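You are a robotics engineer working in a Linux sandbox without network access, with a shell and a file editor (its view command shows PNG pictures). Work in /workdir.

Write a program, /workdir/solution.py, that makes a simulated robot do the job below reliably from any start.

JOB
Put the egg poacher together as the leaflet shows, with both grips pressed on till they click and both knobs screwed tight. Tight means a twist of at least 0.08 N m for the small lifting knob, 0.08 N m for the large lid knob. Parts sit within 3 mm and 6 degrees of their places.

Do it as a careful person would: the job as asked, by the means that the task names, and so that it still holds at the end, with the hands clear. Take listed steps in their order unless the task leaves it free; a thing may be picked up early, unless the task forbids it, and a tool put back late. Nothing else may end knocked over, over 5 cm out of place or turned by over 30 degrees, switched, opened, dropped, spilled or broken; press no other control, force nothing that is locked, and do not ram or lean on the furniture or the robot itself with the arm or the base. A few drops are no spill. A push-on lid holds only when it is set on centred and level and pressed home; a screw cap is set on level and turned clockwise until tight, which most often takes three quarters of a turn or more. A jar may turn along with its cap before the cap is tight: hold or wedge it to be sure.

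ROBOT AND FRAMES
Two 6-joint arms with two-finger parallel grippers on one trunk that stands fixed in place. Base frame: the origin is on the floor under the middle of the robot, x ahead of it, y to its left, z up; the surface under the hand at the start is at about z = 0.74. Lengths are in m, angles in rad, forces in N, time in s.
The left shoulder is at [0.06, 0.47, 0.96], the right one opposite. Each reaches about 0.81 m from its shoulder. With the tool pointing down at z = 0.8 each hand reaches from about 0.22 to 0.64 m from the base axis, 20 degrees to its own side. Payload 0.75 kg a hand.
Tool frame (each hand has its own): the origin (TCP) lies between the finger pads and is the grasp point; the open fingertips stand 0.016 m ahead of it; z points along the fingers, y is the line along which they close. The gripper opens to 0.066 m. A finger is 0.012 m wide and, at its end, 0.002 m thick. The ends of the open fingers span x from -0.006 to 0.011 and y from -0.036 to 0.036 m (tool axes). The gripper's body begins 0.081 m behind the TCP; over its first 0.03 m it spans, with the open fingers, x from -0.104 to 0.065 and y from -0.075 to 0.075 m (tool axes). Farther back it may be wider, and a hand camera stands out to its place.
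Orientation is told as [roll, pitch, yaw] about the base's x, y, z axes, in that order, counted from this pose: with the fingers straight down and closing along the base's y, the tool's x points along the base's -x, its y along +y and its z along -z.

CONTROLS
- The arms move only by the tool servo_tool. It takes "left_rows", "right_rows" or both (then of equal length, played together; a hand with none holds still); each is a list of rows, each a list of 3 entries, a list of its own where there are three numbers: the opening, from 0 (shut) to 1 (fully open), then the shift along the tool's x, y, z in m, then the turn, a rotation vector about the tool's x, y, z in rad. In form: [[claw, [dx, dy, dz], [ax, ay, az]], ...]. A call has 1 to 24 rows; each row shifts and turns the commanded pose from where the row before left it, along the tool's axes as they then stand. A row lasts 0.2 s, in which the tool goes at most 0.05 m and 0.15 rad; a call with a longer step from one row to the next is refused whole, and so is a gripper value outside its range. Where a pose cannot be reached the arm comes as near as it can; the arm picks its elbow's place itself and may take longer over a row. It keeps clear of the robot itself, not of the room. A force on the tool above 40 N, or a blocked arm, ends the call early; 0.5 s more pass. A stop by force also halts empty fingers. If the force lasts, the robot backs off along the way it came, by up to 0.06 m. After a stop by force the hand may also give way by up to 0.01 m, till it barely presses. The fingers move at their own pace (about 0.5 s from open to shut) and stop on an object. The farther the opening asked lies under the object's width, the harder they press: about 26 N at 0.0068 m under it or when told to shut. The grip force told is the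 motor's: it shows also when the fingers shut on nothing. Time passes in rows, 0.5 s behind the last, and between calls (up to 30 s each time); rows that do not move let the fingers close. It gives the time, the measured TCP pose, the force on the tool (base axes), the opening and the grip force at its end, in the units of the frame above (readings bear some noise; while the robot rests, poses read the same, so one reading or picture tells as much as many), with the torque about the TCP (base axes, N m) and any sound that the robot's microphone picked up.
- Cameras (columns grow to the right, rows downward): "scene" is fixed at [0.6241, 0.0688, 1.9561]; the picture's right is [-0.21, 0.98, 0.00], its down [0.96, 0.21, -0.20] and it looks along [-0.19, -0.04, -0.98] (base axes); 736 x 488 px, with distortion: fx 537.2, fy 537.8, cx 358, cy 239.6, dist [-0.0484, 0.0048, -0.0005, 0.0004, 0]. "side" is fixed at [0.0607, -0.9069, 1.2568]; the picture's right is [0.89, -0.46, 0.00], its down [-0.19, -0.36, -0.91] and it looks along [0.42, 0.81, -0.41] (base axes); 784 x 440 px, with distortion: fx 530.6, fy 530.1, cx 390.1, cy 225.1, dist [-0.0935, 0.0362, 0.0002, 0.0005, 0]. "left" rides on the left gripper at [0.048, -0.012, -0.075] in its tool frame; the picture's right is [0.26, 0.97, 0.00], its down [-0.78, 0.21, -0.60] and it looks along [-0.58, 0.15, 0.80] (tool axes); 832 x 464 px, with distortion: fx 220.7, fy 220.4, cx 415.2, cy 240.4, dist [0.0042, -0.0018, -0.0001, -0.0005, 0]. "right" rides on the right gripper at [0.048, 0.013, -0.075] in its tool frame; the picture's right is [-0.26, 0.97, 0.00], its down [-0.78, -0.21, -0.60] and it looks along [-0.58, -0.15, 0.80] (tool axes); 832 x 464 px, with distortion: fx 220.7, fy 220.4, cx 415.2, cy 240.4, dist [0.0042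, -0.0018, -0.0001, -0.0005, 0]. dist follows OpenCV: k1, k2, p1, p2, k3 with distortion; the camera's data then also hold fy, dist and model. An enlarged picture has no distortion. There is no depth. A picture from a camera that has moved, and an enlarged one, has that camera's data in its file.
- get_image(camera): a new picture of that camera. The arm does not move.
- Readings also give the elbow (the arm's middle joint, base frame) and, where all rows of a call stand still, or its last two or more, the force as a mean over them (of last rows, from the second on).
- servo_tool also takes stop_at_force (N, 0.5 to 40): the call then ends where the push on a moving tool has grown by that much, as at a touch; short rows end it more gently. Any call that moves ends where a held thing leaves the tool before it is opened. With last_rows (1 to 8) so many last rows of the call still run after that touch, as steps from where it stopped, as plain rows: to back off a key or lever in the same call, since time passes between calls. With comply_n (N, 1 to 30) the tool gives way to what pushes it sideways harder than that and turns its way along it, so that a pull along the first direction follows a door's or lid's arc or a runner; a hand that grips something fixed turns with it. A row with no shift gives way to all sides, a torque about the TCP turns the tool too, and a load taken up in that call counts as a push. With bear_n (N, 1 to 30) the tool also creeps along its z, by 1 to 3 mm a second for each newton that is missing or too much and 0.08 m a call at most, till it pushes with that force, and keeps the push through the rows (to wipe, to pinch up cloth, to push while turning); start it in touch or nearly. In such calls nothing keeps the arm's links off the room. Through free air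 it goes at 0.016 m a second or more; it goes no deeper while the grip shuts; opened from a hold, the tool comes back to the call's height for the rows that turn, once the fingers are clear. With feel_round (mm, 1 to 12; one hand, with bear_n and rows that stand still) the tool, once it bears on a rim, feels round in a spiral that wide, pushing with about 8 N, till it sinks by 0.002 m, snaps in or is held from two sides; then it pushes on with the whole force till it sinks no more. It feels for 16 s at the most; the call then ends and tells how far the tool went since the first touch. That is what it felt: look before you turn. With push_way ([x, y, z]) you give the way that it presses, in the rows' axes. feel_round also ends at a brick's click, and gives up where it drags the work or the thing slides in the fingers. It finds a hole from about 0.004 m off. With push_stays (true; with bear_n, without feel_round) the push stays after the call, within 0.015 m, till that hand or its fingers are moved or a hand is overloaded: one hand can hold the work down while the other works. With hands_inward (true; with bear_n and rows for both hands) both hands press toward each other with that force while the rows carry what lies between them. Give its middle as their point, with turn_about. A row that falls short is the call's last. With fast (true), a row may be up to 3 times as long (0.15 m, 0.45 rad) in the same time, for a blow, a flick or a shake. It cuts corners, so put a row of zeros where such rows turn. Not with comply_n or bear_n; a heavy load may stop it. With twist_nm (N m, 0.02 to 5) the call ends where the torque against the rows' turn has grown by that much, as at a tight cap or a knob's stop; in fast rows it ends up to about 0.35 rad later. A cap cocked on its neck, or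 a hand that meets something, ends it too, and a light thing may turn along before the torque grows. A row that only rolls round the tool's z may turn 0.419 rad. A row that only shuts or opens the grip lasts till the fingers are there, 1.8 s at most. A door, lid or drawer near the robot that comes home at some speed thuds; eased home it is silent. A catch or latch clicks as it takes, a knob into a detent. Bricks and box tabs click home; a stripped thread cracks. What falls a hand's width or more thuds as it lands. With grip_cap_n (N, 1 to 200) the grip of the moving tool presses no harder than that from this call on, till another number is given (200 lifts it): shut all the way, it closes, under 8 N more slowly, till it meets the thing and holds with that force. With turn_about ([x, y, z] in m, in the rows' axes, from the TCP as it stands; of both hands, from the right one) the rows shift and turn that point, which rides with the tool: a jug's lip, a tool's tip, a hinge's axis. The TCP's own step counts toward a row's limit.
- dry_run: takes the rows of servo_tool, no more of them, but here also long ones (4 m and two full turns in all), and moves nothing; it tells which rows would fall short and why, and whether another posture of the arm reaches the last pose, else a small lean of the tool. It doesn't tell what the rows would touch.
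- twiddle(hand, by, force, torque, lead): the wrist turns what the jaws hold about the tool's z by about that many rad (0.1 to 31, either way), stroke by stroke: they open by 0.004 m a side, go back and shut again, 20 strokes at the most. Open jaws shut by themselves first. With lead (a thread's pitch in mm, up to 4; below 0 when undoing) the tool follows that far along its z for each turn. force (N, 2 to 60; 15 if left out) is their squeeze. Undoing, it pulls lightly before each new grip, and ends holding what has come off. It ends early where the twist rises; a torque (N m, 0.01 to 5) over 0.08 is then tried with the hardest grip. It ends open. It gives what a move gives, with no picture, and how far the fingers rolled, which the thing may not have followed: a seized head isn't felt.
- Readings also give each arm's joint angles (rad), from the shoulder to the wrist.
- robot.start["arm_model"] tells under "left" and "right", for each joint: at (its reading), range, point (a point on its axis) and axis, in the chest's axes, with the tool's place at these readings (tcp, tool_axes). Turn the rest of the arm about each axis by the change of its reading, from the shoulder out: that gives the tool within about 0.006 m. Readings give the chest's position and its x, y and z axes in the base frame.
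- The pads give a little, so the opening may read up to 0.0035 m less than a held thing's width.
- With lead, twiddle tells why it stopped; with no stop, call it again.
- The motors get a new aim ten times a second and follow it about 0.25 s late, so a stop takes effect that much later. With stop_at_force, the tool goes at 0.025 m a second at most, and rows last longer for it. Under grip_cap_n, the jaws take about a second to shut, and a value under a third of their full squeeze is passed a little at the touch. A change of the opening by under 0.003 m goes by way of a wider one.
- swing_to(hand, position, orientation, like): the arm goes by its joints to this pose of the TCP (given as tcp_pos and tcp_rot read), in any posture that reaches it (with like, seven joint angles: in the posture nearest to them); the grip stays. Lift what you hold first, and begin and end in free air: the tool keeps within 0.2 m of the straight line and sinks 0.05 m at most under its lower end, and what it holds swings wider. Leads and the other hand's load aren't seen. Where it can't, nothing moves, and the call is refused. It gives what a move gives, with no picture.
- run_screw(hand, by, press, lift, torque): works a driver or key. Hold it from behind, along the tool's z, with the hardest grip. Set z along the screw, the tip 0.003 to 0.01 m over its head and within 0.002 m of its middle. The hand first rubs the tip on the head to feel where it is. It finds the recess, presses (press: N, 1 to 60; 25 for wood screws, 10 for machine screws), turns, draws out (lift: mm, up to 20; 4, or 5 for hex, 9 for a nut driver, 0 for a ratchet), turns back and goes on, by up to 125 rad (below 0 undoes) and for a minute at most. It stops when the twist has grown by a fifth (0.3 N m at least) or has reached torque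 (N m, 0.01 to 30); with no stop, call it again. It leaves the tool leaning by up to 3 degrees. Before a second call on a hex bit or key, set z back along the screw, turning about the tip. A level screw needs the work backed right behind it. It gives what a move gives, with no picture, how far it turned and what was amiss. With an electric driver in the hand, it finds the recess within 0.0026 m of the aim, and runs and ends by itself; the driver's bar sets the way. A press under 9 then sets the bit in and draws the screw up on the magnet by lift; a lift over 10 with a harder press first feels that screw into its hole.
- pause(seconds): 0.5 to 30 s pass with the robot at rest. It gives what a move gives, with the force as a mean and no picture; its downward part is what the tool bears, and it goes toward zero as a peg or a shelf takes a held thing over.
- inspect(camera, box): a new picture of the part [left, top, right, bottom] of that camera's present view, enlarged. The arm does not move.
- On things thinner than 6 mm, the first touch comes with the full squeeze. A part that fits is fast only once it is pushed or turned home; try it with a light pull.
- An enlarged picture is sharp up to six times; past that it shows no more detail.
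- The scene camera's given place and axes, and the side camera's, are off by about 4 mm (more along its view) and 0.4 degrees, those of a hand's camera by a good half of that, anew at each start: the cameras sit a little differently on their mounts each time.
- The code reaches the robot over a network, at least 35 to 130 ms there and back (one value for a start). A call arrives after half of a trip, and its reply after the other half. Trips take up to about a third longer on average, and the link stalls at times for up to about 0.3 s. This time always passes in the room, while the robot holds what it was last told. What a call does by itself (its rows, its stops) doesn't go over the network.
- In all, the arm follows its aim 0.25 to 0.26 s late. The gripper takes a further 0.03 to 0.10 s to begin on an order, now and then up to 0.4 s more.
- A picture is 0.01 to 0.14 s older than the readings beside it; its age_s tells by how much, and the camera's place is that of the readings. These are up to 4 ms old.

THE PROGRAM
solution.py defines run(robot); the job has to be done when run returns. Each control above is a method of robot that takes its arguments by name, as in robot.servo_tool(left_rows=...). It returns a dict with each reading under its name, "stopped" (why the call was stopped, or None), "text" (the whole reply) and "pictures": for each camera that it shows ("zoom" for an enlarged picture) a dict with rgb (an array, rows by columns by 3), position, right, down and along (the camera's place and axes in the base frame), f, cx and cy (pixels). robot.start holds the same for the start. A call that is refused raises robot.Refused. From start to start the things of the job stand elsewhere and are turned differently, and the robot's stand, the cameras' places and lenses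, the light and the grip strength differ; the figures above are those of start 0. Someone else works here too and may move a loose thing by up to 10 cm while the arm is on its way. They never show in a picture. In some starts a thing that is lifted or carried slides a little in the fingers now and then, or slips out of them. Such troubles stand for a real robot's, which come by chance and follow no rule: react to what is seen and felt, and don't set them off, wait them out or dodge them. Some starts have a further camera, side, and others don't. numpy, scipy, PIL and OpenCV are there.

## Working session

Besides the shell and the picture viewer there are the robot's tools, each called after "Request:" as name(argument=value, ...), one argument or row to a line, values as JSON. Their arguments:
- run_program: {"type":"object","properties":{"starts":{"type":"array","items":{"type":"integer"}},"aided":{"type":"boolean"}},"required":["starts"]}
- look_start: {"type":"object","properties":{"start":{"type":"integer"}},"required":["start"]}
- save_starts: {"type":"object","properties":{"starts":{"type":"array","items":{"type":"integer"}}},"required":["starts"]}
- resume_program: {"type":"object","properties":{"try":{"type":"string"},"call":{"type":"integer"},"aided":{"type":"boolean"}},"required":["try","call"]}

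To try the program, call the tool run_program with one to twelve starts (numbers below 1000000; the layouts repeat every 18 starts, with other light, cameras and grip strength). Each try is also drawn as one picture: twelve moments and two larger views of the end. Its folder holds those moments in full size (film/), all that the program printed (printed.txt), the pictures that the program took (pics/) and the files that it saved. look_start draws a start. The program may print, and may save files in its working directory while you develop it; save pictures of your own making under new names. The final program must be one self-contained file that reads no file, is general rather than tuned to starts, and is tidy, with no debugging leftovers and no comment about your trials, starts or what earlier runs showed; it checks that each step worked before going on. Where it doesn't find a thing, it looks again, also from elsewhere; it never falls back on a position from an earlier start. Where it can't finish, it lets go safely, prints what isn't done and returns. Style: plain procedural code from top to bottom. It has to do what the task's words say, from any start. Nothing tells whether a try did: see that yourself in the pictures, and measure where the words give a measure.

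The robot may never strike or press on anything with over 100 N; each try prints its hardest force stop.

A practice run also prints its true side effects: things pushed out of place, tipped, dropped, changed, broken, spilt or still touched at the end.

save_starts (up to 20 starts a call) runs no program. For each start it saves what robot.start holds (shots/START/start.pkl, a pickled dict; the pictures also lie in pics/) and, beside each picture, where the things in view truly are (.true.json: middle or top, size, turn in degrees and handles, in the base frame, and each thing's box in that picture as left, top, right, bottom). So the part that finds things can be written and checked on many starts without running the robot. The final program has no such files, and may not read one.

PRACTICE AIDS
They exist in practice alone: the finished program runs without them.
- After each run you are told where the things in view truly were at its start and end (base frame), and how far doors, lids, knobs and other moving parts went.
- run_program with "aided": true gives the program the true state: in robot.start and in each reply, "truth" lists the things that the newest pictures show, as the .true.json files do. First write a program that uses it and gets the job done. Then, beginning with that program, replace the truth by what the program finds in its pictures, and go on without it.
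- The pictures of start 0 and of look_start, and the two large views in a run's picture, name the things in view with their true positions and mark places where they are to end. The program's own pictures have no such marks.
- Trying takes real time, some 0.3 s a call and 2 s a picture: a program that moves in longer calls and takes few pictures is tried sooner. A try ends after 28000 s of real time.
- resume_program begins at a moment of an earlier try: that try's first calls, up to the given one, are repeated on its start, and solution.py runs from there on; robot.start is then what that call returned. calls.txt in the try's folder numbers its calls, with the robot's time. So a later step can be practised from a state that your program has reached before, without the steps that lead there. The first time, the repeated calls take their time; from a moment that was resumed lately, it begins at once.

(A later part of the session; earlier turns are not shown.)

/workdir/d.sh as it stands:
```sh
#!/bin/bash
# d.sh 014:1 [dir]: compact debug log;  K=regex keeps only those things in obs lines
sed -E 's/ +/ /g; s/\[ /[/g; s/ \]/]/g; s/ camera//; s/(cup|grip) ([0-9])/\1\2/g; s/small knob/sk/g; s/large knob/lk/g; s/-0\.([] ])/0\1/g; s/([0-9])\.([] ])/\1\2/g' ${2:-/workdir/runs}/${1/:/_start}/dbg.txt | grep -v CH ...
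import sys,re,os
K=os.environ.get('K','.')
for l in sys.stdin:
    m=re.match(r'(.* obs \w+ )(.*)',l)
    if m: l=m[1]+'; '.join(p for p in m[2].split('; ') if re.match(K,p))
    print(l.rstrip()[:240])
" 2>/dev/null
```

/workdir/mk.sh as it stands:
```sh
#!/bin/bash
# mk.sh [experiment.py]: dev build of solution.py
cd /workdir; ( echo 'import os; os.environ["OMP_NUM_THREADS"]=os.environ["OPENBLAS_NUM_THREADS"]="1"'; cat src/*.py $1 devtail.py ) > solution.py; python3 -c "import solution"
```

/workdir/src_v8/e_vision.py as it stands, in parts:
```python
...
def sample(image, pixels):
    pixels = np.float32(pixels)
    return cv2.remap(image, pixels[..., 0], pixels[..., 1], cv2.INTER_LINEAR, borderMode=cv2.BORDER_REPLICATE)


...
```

Request:
resume_program(
  try="023_start21",
  call=245,
)

```text
start 21: the program ran to its end; ended at 383 s after 1 calls; force stops 0; side effects: none; picture: runs/028_start21/film.png
truly, at the start (base frame, m): poaching pan middle [0.528, 0.062, 0.784], turned -93.0 degrees; cup plate middle [0.537, 0.404, 0.764], turned 104.0 degrees; poaching cup middle [0.342, 0.34, 0.776], turned 90.0 degrees; poaching cup middle [0.342, 0.24, 0.776], turned 90.0 degrees; poaching cup middle [0.342, 0.14, 0.776], turned 90.0 degrees; poaching cup middle [0.342, -0.09, 0.776], turned -90.0 degrees; poaching cup middle [0.342, -0.19, 0.776], turned -90.0 degrees; poaching cup middle [0.358, -0.294, 0.776], turned 153.0 degrees; poacher lid middle [0.587, -0.364, 0.785], turned -104.0 degrees; pan grip middle [0.346, 0.53, 0.751], turned -75.0 degrees; pan grip middle [0.355, -0.48, 0.751], turned 140.0 degrees; small lifting knob middle [0.34, 0.061, 0.765], turned -90.0 degrees; large lid knob middle [0.51, -0.157, 0.766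], turned 93.0 degrees; long beech board middle [0.47, 0.025, 0.746], turned -90.0 degrees
truly, at the end (base frame, m): poaching pan middle [0.522, 0.062, 0.784], turned -92.0 degrees; cup plate middle [0.522, 0.063, 0.811], turned 97.0 degrees; poaching cup middle [0.342, 0.34, 0.776], turned 90.0 degrees; poaching cup middle [0.342, 0.24, 0.776], turned 90.0 degrees; poaching cup middle [0.342, 0.14, 0.776], turned 90.0 degrees; poaching cup middle [0.342, -0.09, 0.776], turned -90.0 degrees; poaching cup middle [0.342, -0.19, 0.776], turned -90.0 degrees; poaching cup middle [0.358, -0.294, 0.776], turned 153.0 degrees; poacher lid middle [0.587, -0.364, 0.785], turned -104.0 degrees; pan grip middle [0.527, 0.212, 0.814], turned -93.0 degrees; pan grip middle [0.516, -0.088, 0.814], turned -92.0 degrees; small lifting knob middle [0.522, 0.063, 0.827], turned -128.0 degrees; large lid knob middle [0.51, -0.157, 0.766], turned 93.0 degrees; long beech board middle [0.47, 0.025, 0.746], turned -90.0 degrees; egg poacher leaflet middle [0.825, 0.04, 0.873], turned -86.0 degrees
```

Request:
resume_program(
  try="023_start30",
  call=249,
)

```text
start 30: the program ran to its end; ended at 394 s after 1 calls; force stops 0; side effects: none; picture: runs/029_start30/film.png
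truly, at the start (base frame, m): poaching pan middle [0.512, 0.025, 0.784], turned -89.0 degrees; cup plate middle [0.559, 0.359, 0.764], turned 6.0 degrees; poaching cup middle [0.315, 0.371, 0.776], turned 67.0 degrees; poaching cup middle [0.315, 0.259, 0.776], turned 176.0 degrees; poaching cup middle [0.323, 0.08, 0.776], turned -143.0 degrees; poaching cup middle [0.31, -0.096, 0.776], turned -3.0 degrees; poaching cup middle [0.342, -0.192, 0.776], turned -89.0 degrees; poaching cup middle [0.334, -0.289, 0.776], turned -99.0 degrees; poacher lid middle [0.528, -0.382, 0.787], turned 92.0 degrees; pan grip middle [0.351, 0.568, 0.751], turned 135.0 degrees; pan grip middle [0.315, -0.373, 0.763], turned 114.0 degrees; small lifting knob middle [0.42, -0.181, 0.765], turned 68.0 degrees; large lid knob middle [0.335, 0.176, 0.766], turned -80.0 degrees; long beech board middle [0.467, 0.025, 0.746], turned -89.0 degrees
truly, at the end (base frame, m): poaching pan middle [0.511, 0.025, 0.784], turned -89.0 degrees; cup plate middle [0.51, 0.026, 0.811], turned -73.0 degrees; poaching cup middle [0.315, 0.371, 0.776], turned 67.0 degrees; poaching cup middle [0.315, 0.259, 0.776], turned 176.0 degrees; poaching cup middle [0.323, 0.08, 0.776], turned -143.0 degrees; poaching cup middle [0.31, -0.096, 0.776], turned -3.0 degrees; poaching cup middle [0.342, -0.192, 0.776], turned -89.0 degrees; poaching cup middle [0.334, -0.289, 0.776], turned -99.0 degrees; poacher lid middle [0.528, -0.382, 0.787], turned 92.0 degrees; pan grip middle [0.508, 0.175, 0.814], turned 91.0 degrees; pan grip middle [0.514, -0.125, 0.814], turned 91.0 degrees; small lifting knob middle [0.51, 0.026, 0.827], turned -7.0 degrees; large lid knob middle [0.335, 0.176, 0.766], turned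 -80.0 degrees; long beech board middle [0.467, 0.024, 0.746], turned -89.0 degrees; egg poacher leaflet middle [0.834, 0.032, 0.873], turned -91.0 degrees
```

```bash
cd /workdir && ./mk.sh; python3 -c "
import random
random.seed(5)
L=random.sample(range(18),18); S=[random.randrange(100,55000)*18+l for l in L]; print(S,L)
L=random.sample(range(18),18); S=[random.randrange(100,55000)*18+l for l in L]; print(S,L)"
```

```text
[17270, 864335, 257454, 483277, 331495, 216588, 905079, 461206, 190077, 900596, 942139, 86669, 165508, 730742, 730175, 526542, 151263, 157792] [8, 11, 0, 13, 7, 12, 3, 10, 15, 2, 1, 17, 16, 14, 5, 6, 9, 4]
[491238, 197585, 173670, 313014, 78627, 393266, 357296, 966046, 713255, 693247, 5786, 704845, 801531, 836619, 400399, 79678, 367450, 420995] [0, 17, 6, 12, 3, 2, 14, 4, 5, 13, 8, 1, 9, 15, 7, 10, 16, 11]
```

Request:
run_program(
  starts=[17270,864335,257454,483277,331495,216588,905079,461206,190077,900596,942139,86669],
)

```text
start 17270: the program ran to its end; ended at 1010 s after 687 calls; force stops 0; side effects: none; picture: runs/030_start17270/film.png
truly, at the start (base frame, m): poaching pan middle [0.524, 0.062, 0.784], turned -90.0 degrees; cup plate middle [0.599, 0.44, 0.764], turned 86.0 degrees; poaching cup middle [0.351, 0.377, 0.776], turned 90.0 degrees; poaching cup middle [0.337, 0.276, 0.776], turned 106.0 degrees; poaching cup middle [0.351, 0.177, 0.776], turned 90.0 degrees; poaching cup middle [0.351, -0.053, 0.776], turned -90.0 degrees; poaching cup middle [0.351, -0.153, 0.776], turned -90.0 degrees; poaching cup middle [0.351, -0.253, 0.776], turned -90.0 degrees; poacher lid middle [0.529, -0.309, 0.787], turned -1.0 degrees; pan grip middle [0.377, 0.487, 0.763], turned 178.0 degrees; pan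 grip middle [0.313, -0.406, 0.759], turned 131.0 degrees; small lifting knob middle [0.278, -0.066, 0.753], turned 89.0 degrees; large lid knob middle [0.312, 0.042, 0.766], turned 43.0 degrees; long beech board middle [0.479, 0.062, 0.746], turned -90.0 degrees
truly, at the end (base frame, m): poaching pan middle [0.516, 0.063, 0.784], turned -87.0 degrees; cup plate middle [0.515, 0.064, 0.811], turned -28.0 degrees; poaching cup middle [0.475, 0.128, 0.799], turned 122.0 degrees; poaching cup middle [0.55, 0.131, 0.799], turned 64.0 degrees; poaching cup middle [0.59, 0.067, 0.799], turned 2.0 degrees; poaching cup middle [0.48, -0.003, 0.799], turned -118.0 degrees; poaching cup middle [0.439, 0.061, 0.799], turned -177.0 degrees; poaching cup middle [0.555, 0.0, 0.799], turned -59.0 degrees; poacher lid middle [0.515, 0.065, 0.844], turned -57.0 degrees; pan grip middle [0.509, 0.213, 0.814], turned -87.0 degrees; pan grip middle [0.523, -0.087, 0.814], turned -88.0 degrees; small lifting knob middle [0.515, 0.064, 0.827], turned -14.0 degrees; large lid knob middle [0.515, 0.065, 0.884], turned -12.0 degrees; long beech board middle [0.479, 0.062, 0.746], turned -90.0 degrees
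The poacher is put together.

start 864335: the program ran to its end; ended at 888 s after 581 calls; force stops 0; side effects: none; picture: runs/030_start864335/film.png
truly, at the start (base frame, m): poaching pan middle [0.528, 0.006, 0.784], turned -89.0 degrees; cup plate middle [0.561, 0.317, 0.764], turned -9.0 degrees; poaching cup middle [0.351, 0.319, 0.776], turned 91.0 degrees; poaching cup middle [0.329, 0.217, 0.776], turned -32.0 degrees; poaching cup middle [0.354, 0.119, 0.776], turned 91.0 degrees; poaching cup middle [0.356, -0.111, 0.776], turned -89.0 degrees; poaching cup middle [0.329, -0.483, 0.764], turned -123.0 degrees; poaching cup middle [0.358, -0.311, 0.776], turned -89.0 degrees; poacher lid middle [0.578, -0.343, 0.787], turned 7.0 degrees; pan grip middle [0.338, 0.424, 0.763], turned 137.0 degrees; pan grip middle [0.326, -0.198, 0.763], turned 3.0 degrees; small lifting knob middle [0.352, 0.04, 0.765], turned -89.0 degrees; large lid knob middle [0.33, -0.032, 0.766], turned -59.0 degrees; long beech board middle [0.483, 0.005, 0.746], turned -89.0 degrees
truly, at the end (base frame, m): poaching pan middle [0.519, 0.007, 0.784], turned -88.0 degrees; cup plate middle [0.518, 0.007, 0.811], turned -149.0 degrees; poaching cup middle [0.556, 0.074, 0.799], turned 62.0 degrees; poaching cup middle [0.594, 0.008, 0.799], turned 0.0 degrees; poaching cup middle [0.48, 0.072, 0.799], turned 120.0 degrees; poaching cup middle [0.482, -0.059, 0.799], turned -119.0 degrees; poaching cup middle [0.556, -0.057, 0.799], turned -59.0 degrees; poaching cup middle [0.443, 0.006, 0.799], turned -177.0 degrees; poacher lid middle [0.518, 0.008, 0.844], turned 47.0 degrees; pan grip middle [0.515, 0.157, 0.814], turned -89.0 degrees; pan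 grip middle [0.524, -0.143, 0.814], turned -88.0 degrees; small lifting knob middle [0.518, 0.007, 0.827], turned 151.0 degrees; large lid knob middle [0.518, 0.008, 0.884], turned -63.0 degrees
The poacher is put together.

start 257454: the program ran to its end; ended at 884 s after 610 calls; force stops 0; side effects: none; picture: runs/030_start257454/film.png
truly, at the start (base frame, m): poaching pan middle [0.523, 0.033, 0.784], turned -91.0 degrees; cup plate middle [0.549, 0.398, 0.764], turned 91.0 degrees; poaching cup middle [0.343, 0.387, 0.776], turned 170.0 degrees; poaching cup middle [0.353, 0.25, 0.776], turned 89.0 degrees; poaching cup middle [0.351, 0.15, 0.776], turned 89.0 degrees; poaching cup middle [0.348, -0.08, 0.776], turned -91.0 degrees; poaching cup middle [0.347, -0.18, 0.776], turned -91.0 degrees; poaching cup middle [0.309, -0.288, 0.776], turned 94.0 degrees; poacher lid middle [0.576, -0.344, 0.786], turned -1.0 degrees; pan grip middle [0.323, 0.476, 0.763], turned -113.0 degrees; pan grip middle [0.317, -0.375, 0.763], turned -78.0 degrees; small lifting knob middle [0.326, 0.08, 0.765], turned 55.0 degrees; large lid knob middle [0.347, -0.001, 0.766], turned -91.0 degrees; long beech board middle [0.478, 0.033, 0.746], turned -91.0 degrees
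truly, at the end (base frame, m): poaching pan middle [0.515, 0.032, 0.784], turned -90.0 degrees; cup plate middle [0.514, 0.032, 0.811], turned 29.0 degrees; poaching cup middle [0.59, 0.031, 0.799], turned -1.0 degrees; poaching cup middle [0.478, 0.097, 0.799], turned 118.0 degrees; poaching cup middle [0.554, 0.097, 0.799], turned 59.0 degrees; poaching cup middle [0.475, -0.033, 0.799], turned -121.0 degrees; poaching cup middle [0.551, -0.033, 0.799], turned -63.0 degrees; poaching cup middle [0.439, 0.033, 0.799], turned 179.0 degrees; poacher lid middle [0.514, 0.033, 0.844], turned -21.0 degrees; pan grip middle [0.516, 0.182, 0.814], turned 89.0 degrees; pan grip middle [0.514, -0.118, 0.814], turned 90.0 degrees; small lifting knob middle [0.514, 0.032, 0.827], turned -65.0 degrees; large lid knob middle [0.514, 0.033, 0.884], turned -147.0 degrees; long beech board middle [0.478, 0.033, 0.746], turned -91.0 degrees
The poacher is put together.

start 483277: the program ran to its end; ended at 845 s after 607 calls; force stops 0; side effects: none; picture: runs/030_start483277/film.png
truly, at the start (base frame, m): poaching pan middle [0.523, 0.018, 0.784], turned -88.0 degrees; cup plate middle [0.544, 0.419, 0.764], turned 77.0 degrees; poaching cup middle [0.329, 0.386, 0.776], turned -119.0 degrees; poaching cup middle [0.342, 0.227, 0.776], turned 92.0 degrees; poaching cup middle [0.346, 0.127, 0.776], turned 92.0 degrees; poaching cup middle [0.307, 0.011, 0.776], turned 86.0 degrees; poaching cup middle [0.439, -0.21, 0.776], turned 102.0 degrees; poaching cup middle [0.348, -0.288, 0.776], turned 16.0 degrees; poacher lid middle [0.557, -0.395, 0.787], turned -84.0 degrees; pan grip middle [0.313, 0.513, 0.751], turned -99.0 degrees; pan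 grip middle [0.333, -0.461, 0.758], turned -177.0 degrees; small lifting knob middle [0.284, 0.099, 0.753], turned 110.0 degrees; large lid knob middle [0.383, -0.372, 0.766], turned 96.0 degrees; long beech board middle [0.478, 0.017, 0.746], turned -88.0 degrees
truly, at the end (base frame, m): poaching pan middle [0.521, 0.018, 0.784], turned -88.0 degrees; cup plate middle [0.521, 0.018, 0.811], turned 32.0 degrees; poaching cup middle [0.482, 0.082, 0.799], turned 120.0 degrees; poaching cup middle [0.445, 0.017, 0.799], turned -179.0 degrees; poaching cup middle [0.556, 0.085, 0.799], turned 61.0 degrees; poaching cup middle [0.307, 0.011, 0.776], turned 86.0 degrees; poaching cup middle [0.439, -0.21, 0.776], turned 102.0 degrees; poaching cup middle [0.559, -0.046, 0.799], turned -57.0 degrees; poacher lid middle [0.557, -0.395, 0.787], turned -84.0 degrees; pan grip middle [0.517, 0.168, 0.814], turned 91.0 degrees; pan grip middle [0.525, -0.132, 0.814], turned -88.0 degrees; small lifting knob middle [0.521, 0.018, 0.827], turned 6.0 degrees; large lid knob middle [0.383, -0.372, 0.766], turned 96.0 degrees; long beech board middle [0.478, 0.017, 0.746], turned -88.0 degrees
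Trying again: the left hand fell short of its aim.
Trying again: the left hand fell short of its aim.
Trying again: the cup 3 lies otherwise than planned.
Trying again: the cup 3 lies otherwise than planned.
Trying again: the cup 3 lies otherwise than planned.
Trying again: the cup 3 lies otherwise than planned.
Trying again: the cup 3 lies otherwise than planned.
Trying again: the cup 3 lies otherwise than planned.
Trying again: the cup 3 lies otherwise than planned.
Trying again: the cup 3 lies otherwise than planned.
Trying again: the cup 3 lies otherwise than planned.
Trying again: the cup 3 lies otherwise than planned.
Stopped: the cup 3 lies otherwise than planned. Not done: setting in the cups, putting on the lid, screwing on the lid knob, the last check.

start 331495: the program ran to its end; ended at 901 s after 652 calls; force stops 0; side effects: none; picture: runs/030_start331495/film.png
truly, at the start (base frame, m): poaching pan middle [0.529, 0.025, 0.784], turned -88.0 degrees; cup plate middle [0.522, 0.34, 0.764], turned -88.0 degrees; poaching cup middle [0.319, 0.507, 0.764], turned 106.0 degrees; poaching cup middle [0.349, 0.235, 0.776], turned 92.0 degrees; poaching cup middle [0.324, 0.097, 0.776], turned -17.0 degrees; poaching cup middle [0.359, -0.095, 0.776], turned -88.0 degrees; poaching cup middle [0.397, -0.19, 0.776], turned 177.0 degrees; poaching cup middle [0.372, -0.319, 0.776], turned 85.0 degrees; poacher lid middle [0.568, -0.4, 0.786], turned 92.0 degrees; pan grip middle [0.329, 0.389, 0.763], turned 43.0 degrees; pan grip middle [0.364, -0.452, 0.759], turned 152.0 degrees; small lifting knob middle [0.47, -0.182, 0.765], turned 49.0 degrees; large lid knob middle [0.329, -0.013, 0.766], turned 113.0 degrees; long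 beech board middle [0.484, 0.024, 0.746], turned -88.0 degrees
truly, at the end (base frame, m): poaching pan middle [0.523, 0.025, 0.784], turned -88.0 degrees; cup plate middle [0.523, 0.025, 0.811], turned 91.0 degrees; poaching cup middle [0.483, 0.09, 0.799], turned 121.0 degrees; poaching cup middle [0.559, 0.092, 0.799], turned 61.0 degrees; poaching cup middle [0.597, 0.028, 0.799], turned 1.0 degrees; poaching cup middle [0.487, -0.042, 0.799], turned -119.0 degrees; poaching cup middle [0.563, -0.04, 0.799], turned -59.0 degrees; poaching cup middle [0.449, 0.023, 0.799], turned -178.0 degrees; poacher lid middle [0.522, 0.025, 0.844], turned 172.0 degrees; pan grip middle [0.518, 0.175, 0.814], turned -88.0 degrees; pan grip middle [0.529, -0.125, 0.814], turned -88.0 degrees; small lifting knob middle [0.523, 0.025, 0.827], turned -100.0 degrees; large lid knob middle [0.522, 0.025, 0.884], turned 89.0 degrees; long beech board middle [0.484, 0.023, 0.746], turned -88.0 degrees
Trying again: the grip 2 is not where it was.
The poacher is put together.

start 216588: the program ran to its end; ended at 939 s after 667 calls; force stops 0; side effects: none; picture: runs/030_start216588/film.png
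truly, at the start (base frame, m): poaching pan middle [0.512, 0.025, 0.784], turned -89.0 degrees; cup plate middle [0.559, 0.359, 0.764], turned 6.0 degrees; poaching cup middle [0.315, 0.371, 0.776], turned 67.0 degrees; poaching cup middle [0.315, 0.259, 0.776], turned 176.0 degrees; poaching cup middle [0.323, 0.08, 0.776], turned -143.0 degrees; poaching cup middle [0.31, -0.096, 0.776], turned -3.0 degrees; poaching cup middle [0.342, -0.192, 0.776], turned -89.0 degrees; poaching cup middle [0.334, -0.289, 0.776], turned -99.0 degrees; poacher lid middle [0.528, -0.382, 0.787], turned 92.0 degrees; pan grip middle [0.351, 0.568, 0.751], turned 135.0 degrees; pan grip middle [0.315, -0.373, 0.763], turned 114.0 degrees; small lifting knob middle [0.42, -0.181, 0.765], turned 68.0 degrees; large lid knob middle [0.335, 0.176, 0.766], turned -80.0 degrees; long beech board middle [0.467, 0.025, 0.746], turned -89.0 degrees
truly, at the end (base frame, m): poaching pan middle [0.508, 0.023, 0.784], turned -89.0 degrees; cup plate middle [0.508, 0.023, 0.811], turned -150.0 degrees; poaching cup middle [0.546, 0.089, 0.799], turned 59.0 degrees; poaching cup middle [0.584, 0.023, 0.799], turned 0.0 degrees; poaching cup middle [0.471, 0.089, 0.799], turned 121.0 degrees; poaching cup middle [0.47, -0.042, 0.799], turned -121.0 degrees; poaching cup middle [0.545, -0.042, 0.799], turned -61.0 degrees; poaching cup middle [0.433, 0.022, 0.799], turned -178.0 degrees; poacher lid middle [0.508, 0.023, 0.844], turned 72.0 degrees; pan grip middle [0.507, 0.173, 0.814], turned 91.0 degrees; pan grip middle [0.509, -0.127, 0.814], turned 91.0 degrees; small lifting knob middle [0.508, 0.023, 0.827], turned -82.0 degrees; large lid knob middle [0.508, 0.023, 0.884], turned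 -28.0 degrees; long beech board middle [0.467, 0.024, 0.746], turned -89.0 degrees
The poacher is put together.

start 905079: the program ran to its end; ended at 902 s after 617 calls; force stops 0; side effects: none; picture: runs/030_start905079/film.png
truly, at the start (base frame, m): poaching pan middle [0.528, 0.062, 0.784], turned -93.0 degrees; cup plate middle [0.537, 0.404, 0.764], turned 104.0 degrees; poaching cup middle [0.342, 0.34, 0.776], turned 90.0 degrees; poaching cup middle [0.342, 0.24, 0.776], turned 90.0 degrees; poaching cup middle [0.342, 0.14, 0.776], turned 90.0 degrees; poaching cup middle [0.342, -0.09, 0.776], turned -90.0 degrees; poaching cup middle [0.342, -0.19, 0.776], turned -90.0 degrees; poaching cup middle [0.358, -0.294, 0.776], turned 153.0 degrees; poacher lid middle [0.587, -0.364, 0.785], turned -104.0 degrees; pan grip middle [0.346, 0.53, 0.751], turned -75.0 degrees; pan grip middle [0.355, -0.48, 0.751], turned 140.0 degrees; small lifting knob middle [0.34, 0.061, 0.765], turned -90.0 degrees; large lid knob middle [0.51, -0.157, 0.766], turned 93.0 degrees; long beech board middle [0.47, 0.025, 0.746], turned -90.0 degrees
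truly, at the end (base frame, m): poaching pan middle [0.517, 0.066, 0.784], turned -93.0 degrees; cup plate middle [0.518, 0.066, 0.811], turned 27.0 degrees; poaching cup middle [0.485, 0.133, 0.799], turned 115.0 degrees; poaching cup middle [0.559, 0.13, 0.799], turned 56.0 degrees; poaching cup middle [0.594, 0.063, 0.799], turned -3.0 degrees; poaching cup middle [0.477, 0.003, 0.799], turned -124.0 degrees; poaching cup middle [0.552, -0.001, 0.799], turned -63.0 degrees; poaching cup middle [0.443, 0.07, 0.799], turned 177.0 degrees; poacher lid middle [0.518, 0.066, 0.844], turned -34.0 degrees; pan grip middle [0.525, 0.215, 0.814], turned -93.0 degrees; pan grip middle [0.51, -0.084, 0.814], turned -93.0 degrees; small lifting knob middle [0.518, 0.066, 0.827], turned 162.0 degrees; large lid knob middle [0.518, 0.066, 0.884], turned 56.0 degrees; long beech board middle [0.47, 0.025, 0.746], turned -90.0 degrees
The poacher is put together.

start 461206: the program ran to its end; ended at 905 s after 643 calls; force stops 0; side effects: none; picture: runs/030_start461206/film.png
truly, at the start (base frame, m): poaching pan middle [0.522, 0.021, 0.784], turned -92.0 degrees; cup plate middle [0.587, 0.421, 0.764], turned -50.0 degrees; poaching cup middle [0.36, 0.342, 0.776], turned 88.0 degrees; poaching cup middle [0.357, 0.242, 0.776], turned 88.0 degrees; poaching cup middle [0.329, 0.15, 0.776], turned 18.0 degrees; poaching cup middle [0.345, -0.088, 0.776], turned -92.0 degrees; poaching cup middle [0.342, -0.187, 0.776], turned -92.0 degrees; poaching cup middle [0.338, -0.287, 0.776], turned -92.0 degrees; poacher lid middle [0.511, -0.297, 0.787], turned -92.0 degrees; pan grip middle [0.376, 0.486, 0.761], turned 157.0 degrees; pan grip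 middle [0.338, -0.377, 0.763], turned -92.0 degrees; small lifting knob middle [0.323, 0.052, 0.765], turned -26.0 degrees; large lid knob middle [0.346, -0.008, 0.766], turned -92.0 degrees; long beech board middle [0.477, 0.023, 0.746], turned -92.0 degrees
truly, at the end (base frame, m): poaching pan middle [0.521, 0.019, 0.784], turned -92.0 degrees; cup plate middle [0.52, 0.02, 0.811], turned 147.0 degrees; poaching cup middle [0.562, 0.084, 0.799], turned 58.0 degrees; poaching cup middle [0.485, 0.087, 0.799], turned 116.0 degrees; poaching cup middle [0.596, 0.017, 0.799], turned -3.0 degrees; poaching cup middle [0.478, -0.043, 0.799], turned -123.0 degrees; poaching cup middle [0.444, 0.024, 0.799], turned 177.0 degrees; poaching cup middle [0.555, -0.048, 0.799], turned -63.0 degrees; poacher lid middle [0.521, 0.019, 0.844], turned -139.0 degrees; pan grip middle [0.527, 0.169, 0.814], turned 88.0 degrees; pan grip middle [0.515, -0.131, 0.814], turned 88.0 degrees; small lifting knob middle [0.52, 0.02, 0.827], turned -134.0 degrees; large lid knob middle [0.521, 0.019, 0.884], turned -126.0 degrees; long beech board middle [0.477, 0.023, 0.746], turned -92.0 degrees
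The poacher is put together.

start 190077: the program ran to its end; ended at 1075 s after 749 calls; force stops 0; side effects: none; picture: runs/030_start190077/film.png
truly, at the start (base frame, m): poaching pan middle [0.565, 0.025, 0.784], turned -90.0 degrees; cup plate middle [0.592, 0.437, 0.764], turned -178.0 degrees; poaching cup middle [0.392, 0.304, 0.776], turned -61.0 degrees; poaching cup middle [0.519, 0.26, 0.776], turned -98.0 degrees; poaching cup middle [0.358, 0.177, 0.776], turned 126.0 degrees; poaching cup middle [0.392, -0.09, 0.776], turned -90.0 degrees; poaching cup middle [0.371, -0.197, 0.776], turned -30.0 degrees; poaching cup middle [0.392, -0.29, 0.776], turned -90.0 degrees; poacher lid middle [0.605, -0.347, 0.787], turned -101.0 degrees; pan grip middle [0.356, 0.497, 0.753], turned -59.0 degrees; pan grip middle [0.373, -0.447, 0.758], turned -60.0 degrees; small lifting knob middle [0.618, 0.225, 0.765], turned -92.0 degrees; large lid knob middle [0.354, -0.005, 0.766], turned 14.0 degrees; long beech board middle [0.52, 0.025, 0.746], turned -90.0 degrees
truly, at the end (base frame, m): poaching pan middle [0.555, 0.027, 0.784], turned -91.0 degrees; cup plate middle [0.554, 0.028, 0.811], turned 88.0 degrees; poaching cup middle [0.594, 0.093, 0.799], turned 58.0 degrees; poaching cup middle [0.519, 0.095, 0.799], turned 122.0 degrees; poaching cup middle [0.629, 0.027, 0.799], turned -2.0 degrees; poaching cup middle [0.514, -0.036, 0.799], turned -122.0 degrees; poaching cup middle [0.479, 0.031, 0.799], turned 178.0 degrees; poaching cup middle [0.59, -0.038, 0.799], turned -62.0 degrees; poacher lid middle [0.554, 0.029, 0.844], turned -63.0 degrees; pan grip middle [0.558, 0.177, 0.814], turned -91.0 degrees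; pan grip middle [0.552, -0.123, 0.814], turned 89.0 degrees; small lifting knob middle [0.554, 0.028, 0.827], turned -167.0 degrees; large lid knob middle [0.554, 0.029, 0.884], turned -54.0 degrees
Trying again: the grip 2 is not where it was.
Trying again: the cup 4 lies otherwise than planned.
Trying again: the cup 4 lies otherwise than planned.
The poacher is put together.

start 900596: the program ran to its end; ended at 944 s after 656 calls; force stops 0; side effects: none; picture: runs/030_start900596/film.png
truly, at the start (base frame, m): poaching pan middle [0.554, 0.006, 0.784], turned 82.0 degrees; cup plate middle [0.562, 0.35, 0.764], turned 94.0 degrees; poaching cup middle [0.319, 0.497, 0.764], turned -32.0 degrees; poaching cup middle [0.335, 0.214, 0.776], turned 92.0 degrees; poaching cup middle [0.338, 0.114, 0.776], turned 92.0 degrees; poaching cup middle [0.349, -0.071, 0.776], turned 165.0 degrees; poaching cup middle [0.347, -0.216, 0.776], turned -88.0 degrees; poaching cup middle [0.35, -0.316, 0.776], turned -88.0 degrees; poacher lid middle [0.581, -0.385, 0.786], turned 116.0 degrees; pan grip middle [0.391, 0.383, 0.763], turned 55.0 degrees; pan grip middle [0.327, -0.431, 0.763], turned -33.0 degrees; small lifting knob middle [0.344, 0.293, 0.765], turned 74.0 degrees; large lid knob middle [0.319, 0.029, 0.766], turned 58.0 degrees; long beech board middle [0.469, 0.002, 0.746], turned -88.0 degrees
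truly, at the end (base frame, m): poaching pan middle [0.546, 0.013, 0.784], turned 83.0 degrees; cup plate middle [0.545, 0.014, 0.811], turned 23.0 degrees; poaching cup middle [0.592, 0.075, 0.799], turned 54.0 degrees; poaching cup middle [0.516, 0.084, 0.799], turned 113.0 degrees; poaching cup middle [0.621, 0.006, 0.799], turned -7.0 degrees; poaching cup middle [0.575, -0.053, 0.799], turned -67.0 degrees; poaching cup middle [0.5, -0.046, 0.799], turned -127.0 degrees; poaching cup middle [0.47, 0.023, 0.799], turned 175.0 degrees; poacher lid middle [0.544, 0.013, 0.844], turned 174.0 degrees; pan grip middle [0.565, 0.162, 0.814], turned -98.0 degrees; pan grip middle [0.527, -0.136, 0.814], turned 83.0 degrees; small lifting knob middle [0.545, 0.014, 0.827], turned 54.0 degrees; large lid knob middle [0.544, 0.013, 0.884], turned 18.0 degrees; long beech board middle [0.469, 0.003, 0.746], turned -88.0 degrees
Trying again: the cup 5 lies otherwise than planned.
Trying again: the cup 5 lies otherwise than planned.
The poacher is put together.

start 942139: the program ran to its end; ended at 694 s after 484 calls; force stops 0; side effects: none; picture: runs/030_start942139/film.png
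truly, at the start (base frame, m): poaching pan middle [0.508, 0.005, 0.784], turned -90.0 degrees; cup plate middle [0.483, 0.431, 0.764], turned 87.0 degrees; poaching cup middle [0.298, 0.341, 0.776], turned 153.0 degrees; poaching cup middle [0.336, 0.222, 0.776], turned 90.0 degrees; poaching cup middle [0.336, 0.122, 0.776], turned 90.0 degrees; poaching cup middle [0.334, -0.109, 0.776], turned -90.0 degrees; poaching cup middle [0.333, -0.209, 0.776], turned -90.0 degrees; poaching cup middle [0.332, -0.309, 0.776], turned -90.0 degrees; poacher lid middle [0.538, -0.396, 0.787], turned -20.0 degrees; pan grip middle [0.31, 0.437, 0.763], turned 13.0 degrees; pan grip middle [0.271, -0.474, 0.751], turned -174.0 degrees; small lifting knob middle [0.316, 0.021, 0.765], turned 178.0 degrees; large lid knob middle [0.332, -0.029, 0.766], turned -90.0 degrees; long beech board middle [0.463, 0.005, 0.746], turned -90.0 degrees
truly, at the end (base frame, m): poaching pan middle [0.503, 0.004, 0.784], turned -90.0 degrees; cup plate middle [0.504, 0.004, 0.811], turned -30.0 degrees; poaching cup middle [0.298, 0.341, 0.776], turned 153.0 degrees; poaching cup middle [0.465, 0.07, 0.799], turned 120.0 degrees; poaching cup middle [0.54, 0.071, 0.799], turned 60.0 degrees; poaching cup middle [0.334, -0.108, 0.776], turned -90.0 degrees; poaching cup middle [0.333, -0.208, 0.776], turned -90.0 degrees; poaching cup middle [0.332, -0.308, 0.776], turned -90.0 degrees; poacher lid middle [0.539, -0.397, 0.787], turned -21.0 degrees; pan grip middle [0.503, 0.154, 0.814], turned -90.0 degrees; pan grip middle [0.504, -0.146, 0.814], turned 90.0 degrees; small lifting knob middle [0.504, 0.004, 0.827], turned 148.0 degrees; large lid knob middle [0.332, -0.029, 0.766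], turned -90.0 degrees; long beech board middle [0.463, 0.005, 0.746], turned -90.0 degrees
Trying again: the cup 6 lies otherwise than planned.
Trying again: the cup 6 lies otherwise than planned.
Trying again: the cup 6 lies otherwise than planned.
Trying again: the cup 6 lies otherwise than planned.
Trying again: the cup 6 lies otherwise than planned.
Trying again: the cup 6 lies otherwise than planned.
Trying again: the cup 6 lies otherwise than planned.
Trying again: the cup 6 lies otherwise than planned.
Trying again: the cup 6 lies otherwise than planned.
Stopped: the cup 6 lies otherwise than planned. Not done: setting in the cups, putting on the lid, screwing on the lid knob, the last check.

start 86669: the program ran to its end; ended at 970 s after 662 calls; force stops 0; side effects: none; picture: runs/030_start86669/film.png
truly, at the start (base frame, m): poaching pan middle [0.515, 0.025, 0.784], turned -90.0 degrees; cup plate middle [0.567, 0.384, 0.764], turned 178.0 degrees; poaching cup middle [0.321, 0.408, 0.776], turned 86.0 degrees; poaching cup middle [0.342, 0.24, 0.776], turned 90.0 degrees; poaching cup middle [0.33, 0.132, 0.776], turned -99.0 degrees; poaching cup middle [0.342, -0.09, 0.776], turned -90.0 degrees; poaching cup middle [0.31, -0.18, 0.776], turned 98.0 degrees; poaching cup middle [0.311, -0.288, 0.776], turned -140.0 degrees; poacher lid middle [0.527, -0.362, 0.787], turned 4.0 degrees; pan grip middle [0.391, 0.499, 0.758], turned -58.0 degrees; pan grip middle [0.308, -0.441, 0.759], turned -155.0 degrees; small lifting knob middle [0.528, 0.22, 0.765], turned 166.0 degrees; large lid knob middle [0.34, -0.011, 0.766], turned -90.0 degrees; long beech board middle [0.47, 0.025, 0.746], turned -90.0 degrees
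truly, at the end (base frame, m): poaching pan middle [0.505, 0.033, 0.784], turned -91.0 degrees; cup plate middle [0.505, 0.034, 0.811], turned 89.0 degrees; poaching cup middle [0.468, 0.1, 0.799], turned 118.0 degrees; poaching cup middle [0.545, 0.099, 0.799], turned 57.0 degrees; poaching cup middle [0.581, 0.034, 0.799], turned -1.0 degrees; poaching cup middle [0.467, -0.031, 0.799], turned -122.0 degrees; poaching cup middle [0.541, -0.032, 0.799], turned -62.0 degrees; poaching cup middle [0.428, 0.035, 0.799], turned 179.0 degrees; poacher lid middle [0.504, 0.034, 0.844], turned -50.0 degrees; pan grip middle [0.507, 0.183, 0.814], turned -91.0 degrees; pan grip middle [0.502, -0.117, 0.814], turned -90.0 degrees; small lifting knob middle [0.505, 0.034, 0.827], turned 106.0 degrees; large lid knob middle [0.504, 0.034, 0.884], turned -157.0 degrees; long beech board middle [0.47, 0.025, 0.746], turned -90.0 degrees
Trying again: the cup 2 lies otherwise than planned.
Trying again: the cup 2 lies otherwise than planned.
The poacher is put together.
```

```bash
cd /workdir; K='cup6' ./d.sh 030:942139 | grep -E 'cup6' | grep -v 'CUPS' | awk '/PLAN cup6/{p=1} p||/find/' | cut -c1-120 | head -32;  for s in 483277 190077 900596 86669; do ./d.sh 030:$s | grep -B7 -m1 'MISHAP the cup' | grep other | cut -c1-80; echo; done; grep -B3 -A1 'out of reach' runs/030_start483277/dbg.txt | cut -c1-260
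```

```text
[14 6s] find cup6 0.94 (array([307., 343., 752]), 152, 0, 0)
[336 522s] PLAN cup6 left cost 0.5 pitch -15
[338 528s] obs left cup6 0.91/7 d[0.2 -0.2 0 0 0 1.1]
[339 528s] other cup6 0.97 0.99 [0 0 -75] 0
[339 528s] other cup6 0.99 0.98 [0 0 -115] 0
[339 528s] other cup6 0.99 0.73 [0 0 30] 0
[339 528s] other cup6 0.99 0.77 [0 0 100] 0
[339 528s] obs leftZ cup6 0.99/5
[339 528s] MISHAP the cup6 lies otherwise than planned
[350 538s] PLAN cup6 left cost 0.5 pitch -15
[353 545s] obs left cup6 0.79/7
[354 545s] other cup6 0.81 0.98 [0 0 75] 0
[354 545s] other cup6 0.98 0.98 [0 0 -90] 0
[354 545s] other cup6 0.98 0.98 [0 0 -115] 0
[354 545s] other cup6 0.98 0.85 [0 0 -60] 0
[354 545s] other cup6 0.98 0.87 [0 0 100] 0
[354 545s] obs leftZ cup6 0.99/7
[354 545s] MISHAP the cup6 lies otherwise than planned
[365 553s] PLAN cup6 left cost 0.5 pitch -15
[368 563s] obs left cup6 0.95/7
[369 563s] obs leftZ cup6 0.97/7
[371 565s] obs left cup6 0.95/6
[372 565s] other cup6 0.98 0.98 [0 0 -75] 0
[372 565s] other cup6 0.98 0.98 [0 0 -105] 0
[372 565s] other cup6 0.98 0.77 [0 0 80] 0
[372 565s] other cup6 0.98 0.84 [0 0 -35] 0
[372 565s] obs leftZ cup6 0.98/4
[372 565s] MISHAP the cup6 lies otherwise than planned
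[383 575s] PLAN cup6 left cost 0.5 pitch -15
[386 583s] obs left cup6 0.78/7 d[-0.2 -0.3 0 0 0 -1.6]
[387 583s] other cup6 0.81 0.95 [0 0 75] 0
[387 583s] other cup6 0.95 0.99 [0 0 -90] 0
[444 640s] other cup3 0.95 0.86 [0 0 -25] 0
[444 640s] other cup3 0.95 0.97 [0 0 -85] 0
[444 640s] other cup3 0.97 0.82 [0 0 110] 0
[444 640s] other cup3 0.97 0.81 [0 0 80] 0
[444 640s] MISHAP the cup3 lies otherwise than planned

[500 712s] other cup4 0.98 0.78 [0 0 -30] 0
[500 712s] other cup4 0.98 0.95 [0 0 -100] 0
[500 712s] other cup4 0.98 1.00 [0 0 -155] 0
[500 712s] other cup4 1.00 0.79 [0 0 -60] 0
[500 712s] MISHAP the cup4 lies otherwise than planned

[473 670s] other cup5 0.95 1.00 [0 0 -130] 0
[473 670s] other cup5 1.00 0.88 [0 0 25] 0
[473 670s] other cup5 1.00 0.82 [0 0 -35] 0
[473 670s] other cup5 1.00 0.76 [0 0 50] 0
[473 670s] MISHAP the cup5 lies otherwise than planned

[382 574s] other cup2 0.98 0.99 [0 0 -110] 0
[382 574s] other cup2 0.99 0.86 [0 0 -30] 0
[382 574s] other cup2 0.99 0.82 [0 0 60] 0
[382 574s] other cup2 0.99 0.86 [0 0 25] 0
[382 574s] MISHAP the cup2 lies otherwise than planned

[153 187s] PLAN small knob left cost 0.6 pitch 30
[155 192s]   obs left pan 0.77/2; plate 0.78/2; grip 2 1.00/10; cup 1 0.79/5; cup 5 0.84/8; cup 6 0.77/6; small knob 0.78/9; left 0.94/5
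[156 192s]   obs leftZ small knob 0.96/9
[157 192s]   >> servo_tool None ["left hand out of reach, approached as far as the arm can: row 4 (row 4: the arm would meet the robot's body; short by 0.003 m and 0.0 rad)"]
[157 194s] MISHAP the left hand fell short of its aim
--
[177 212s]   obs left pan 0.75/2; plate 0.82/0; grip 2 0.90/10; cup 5 0.99/4; cup 6 0.79/5; small knob 0.76/9 d[-0.8 -0.3 -0.1 -0.   0.  -0. ]; left 0.95/5
[178 212s]   obs leftZ small knob 0.95/9
[182 217s]   lift [ 0.  0. 20.]
[183 217s]   >> servo_tool None ["left hand out of reach, approached as far as the arm can: row 1 (row 1: the arm would meet the robot's body; short by 0.005 m and 0.0 rad)"]
[183 218s] MISHAP the left hand fell short of its aim
```

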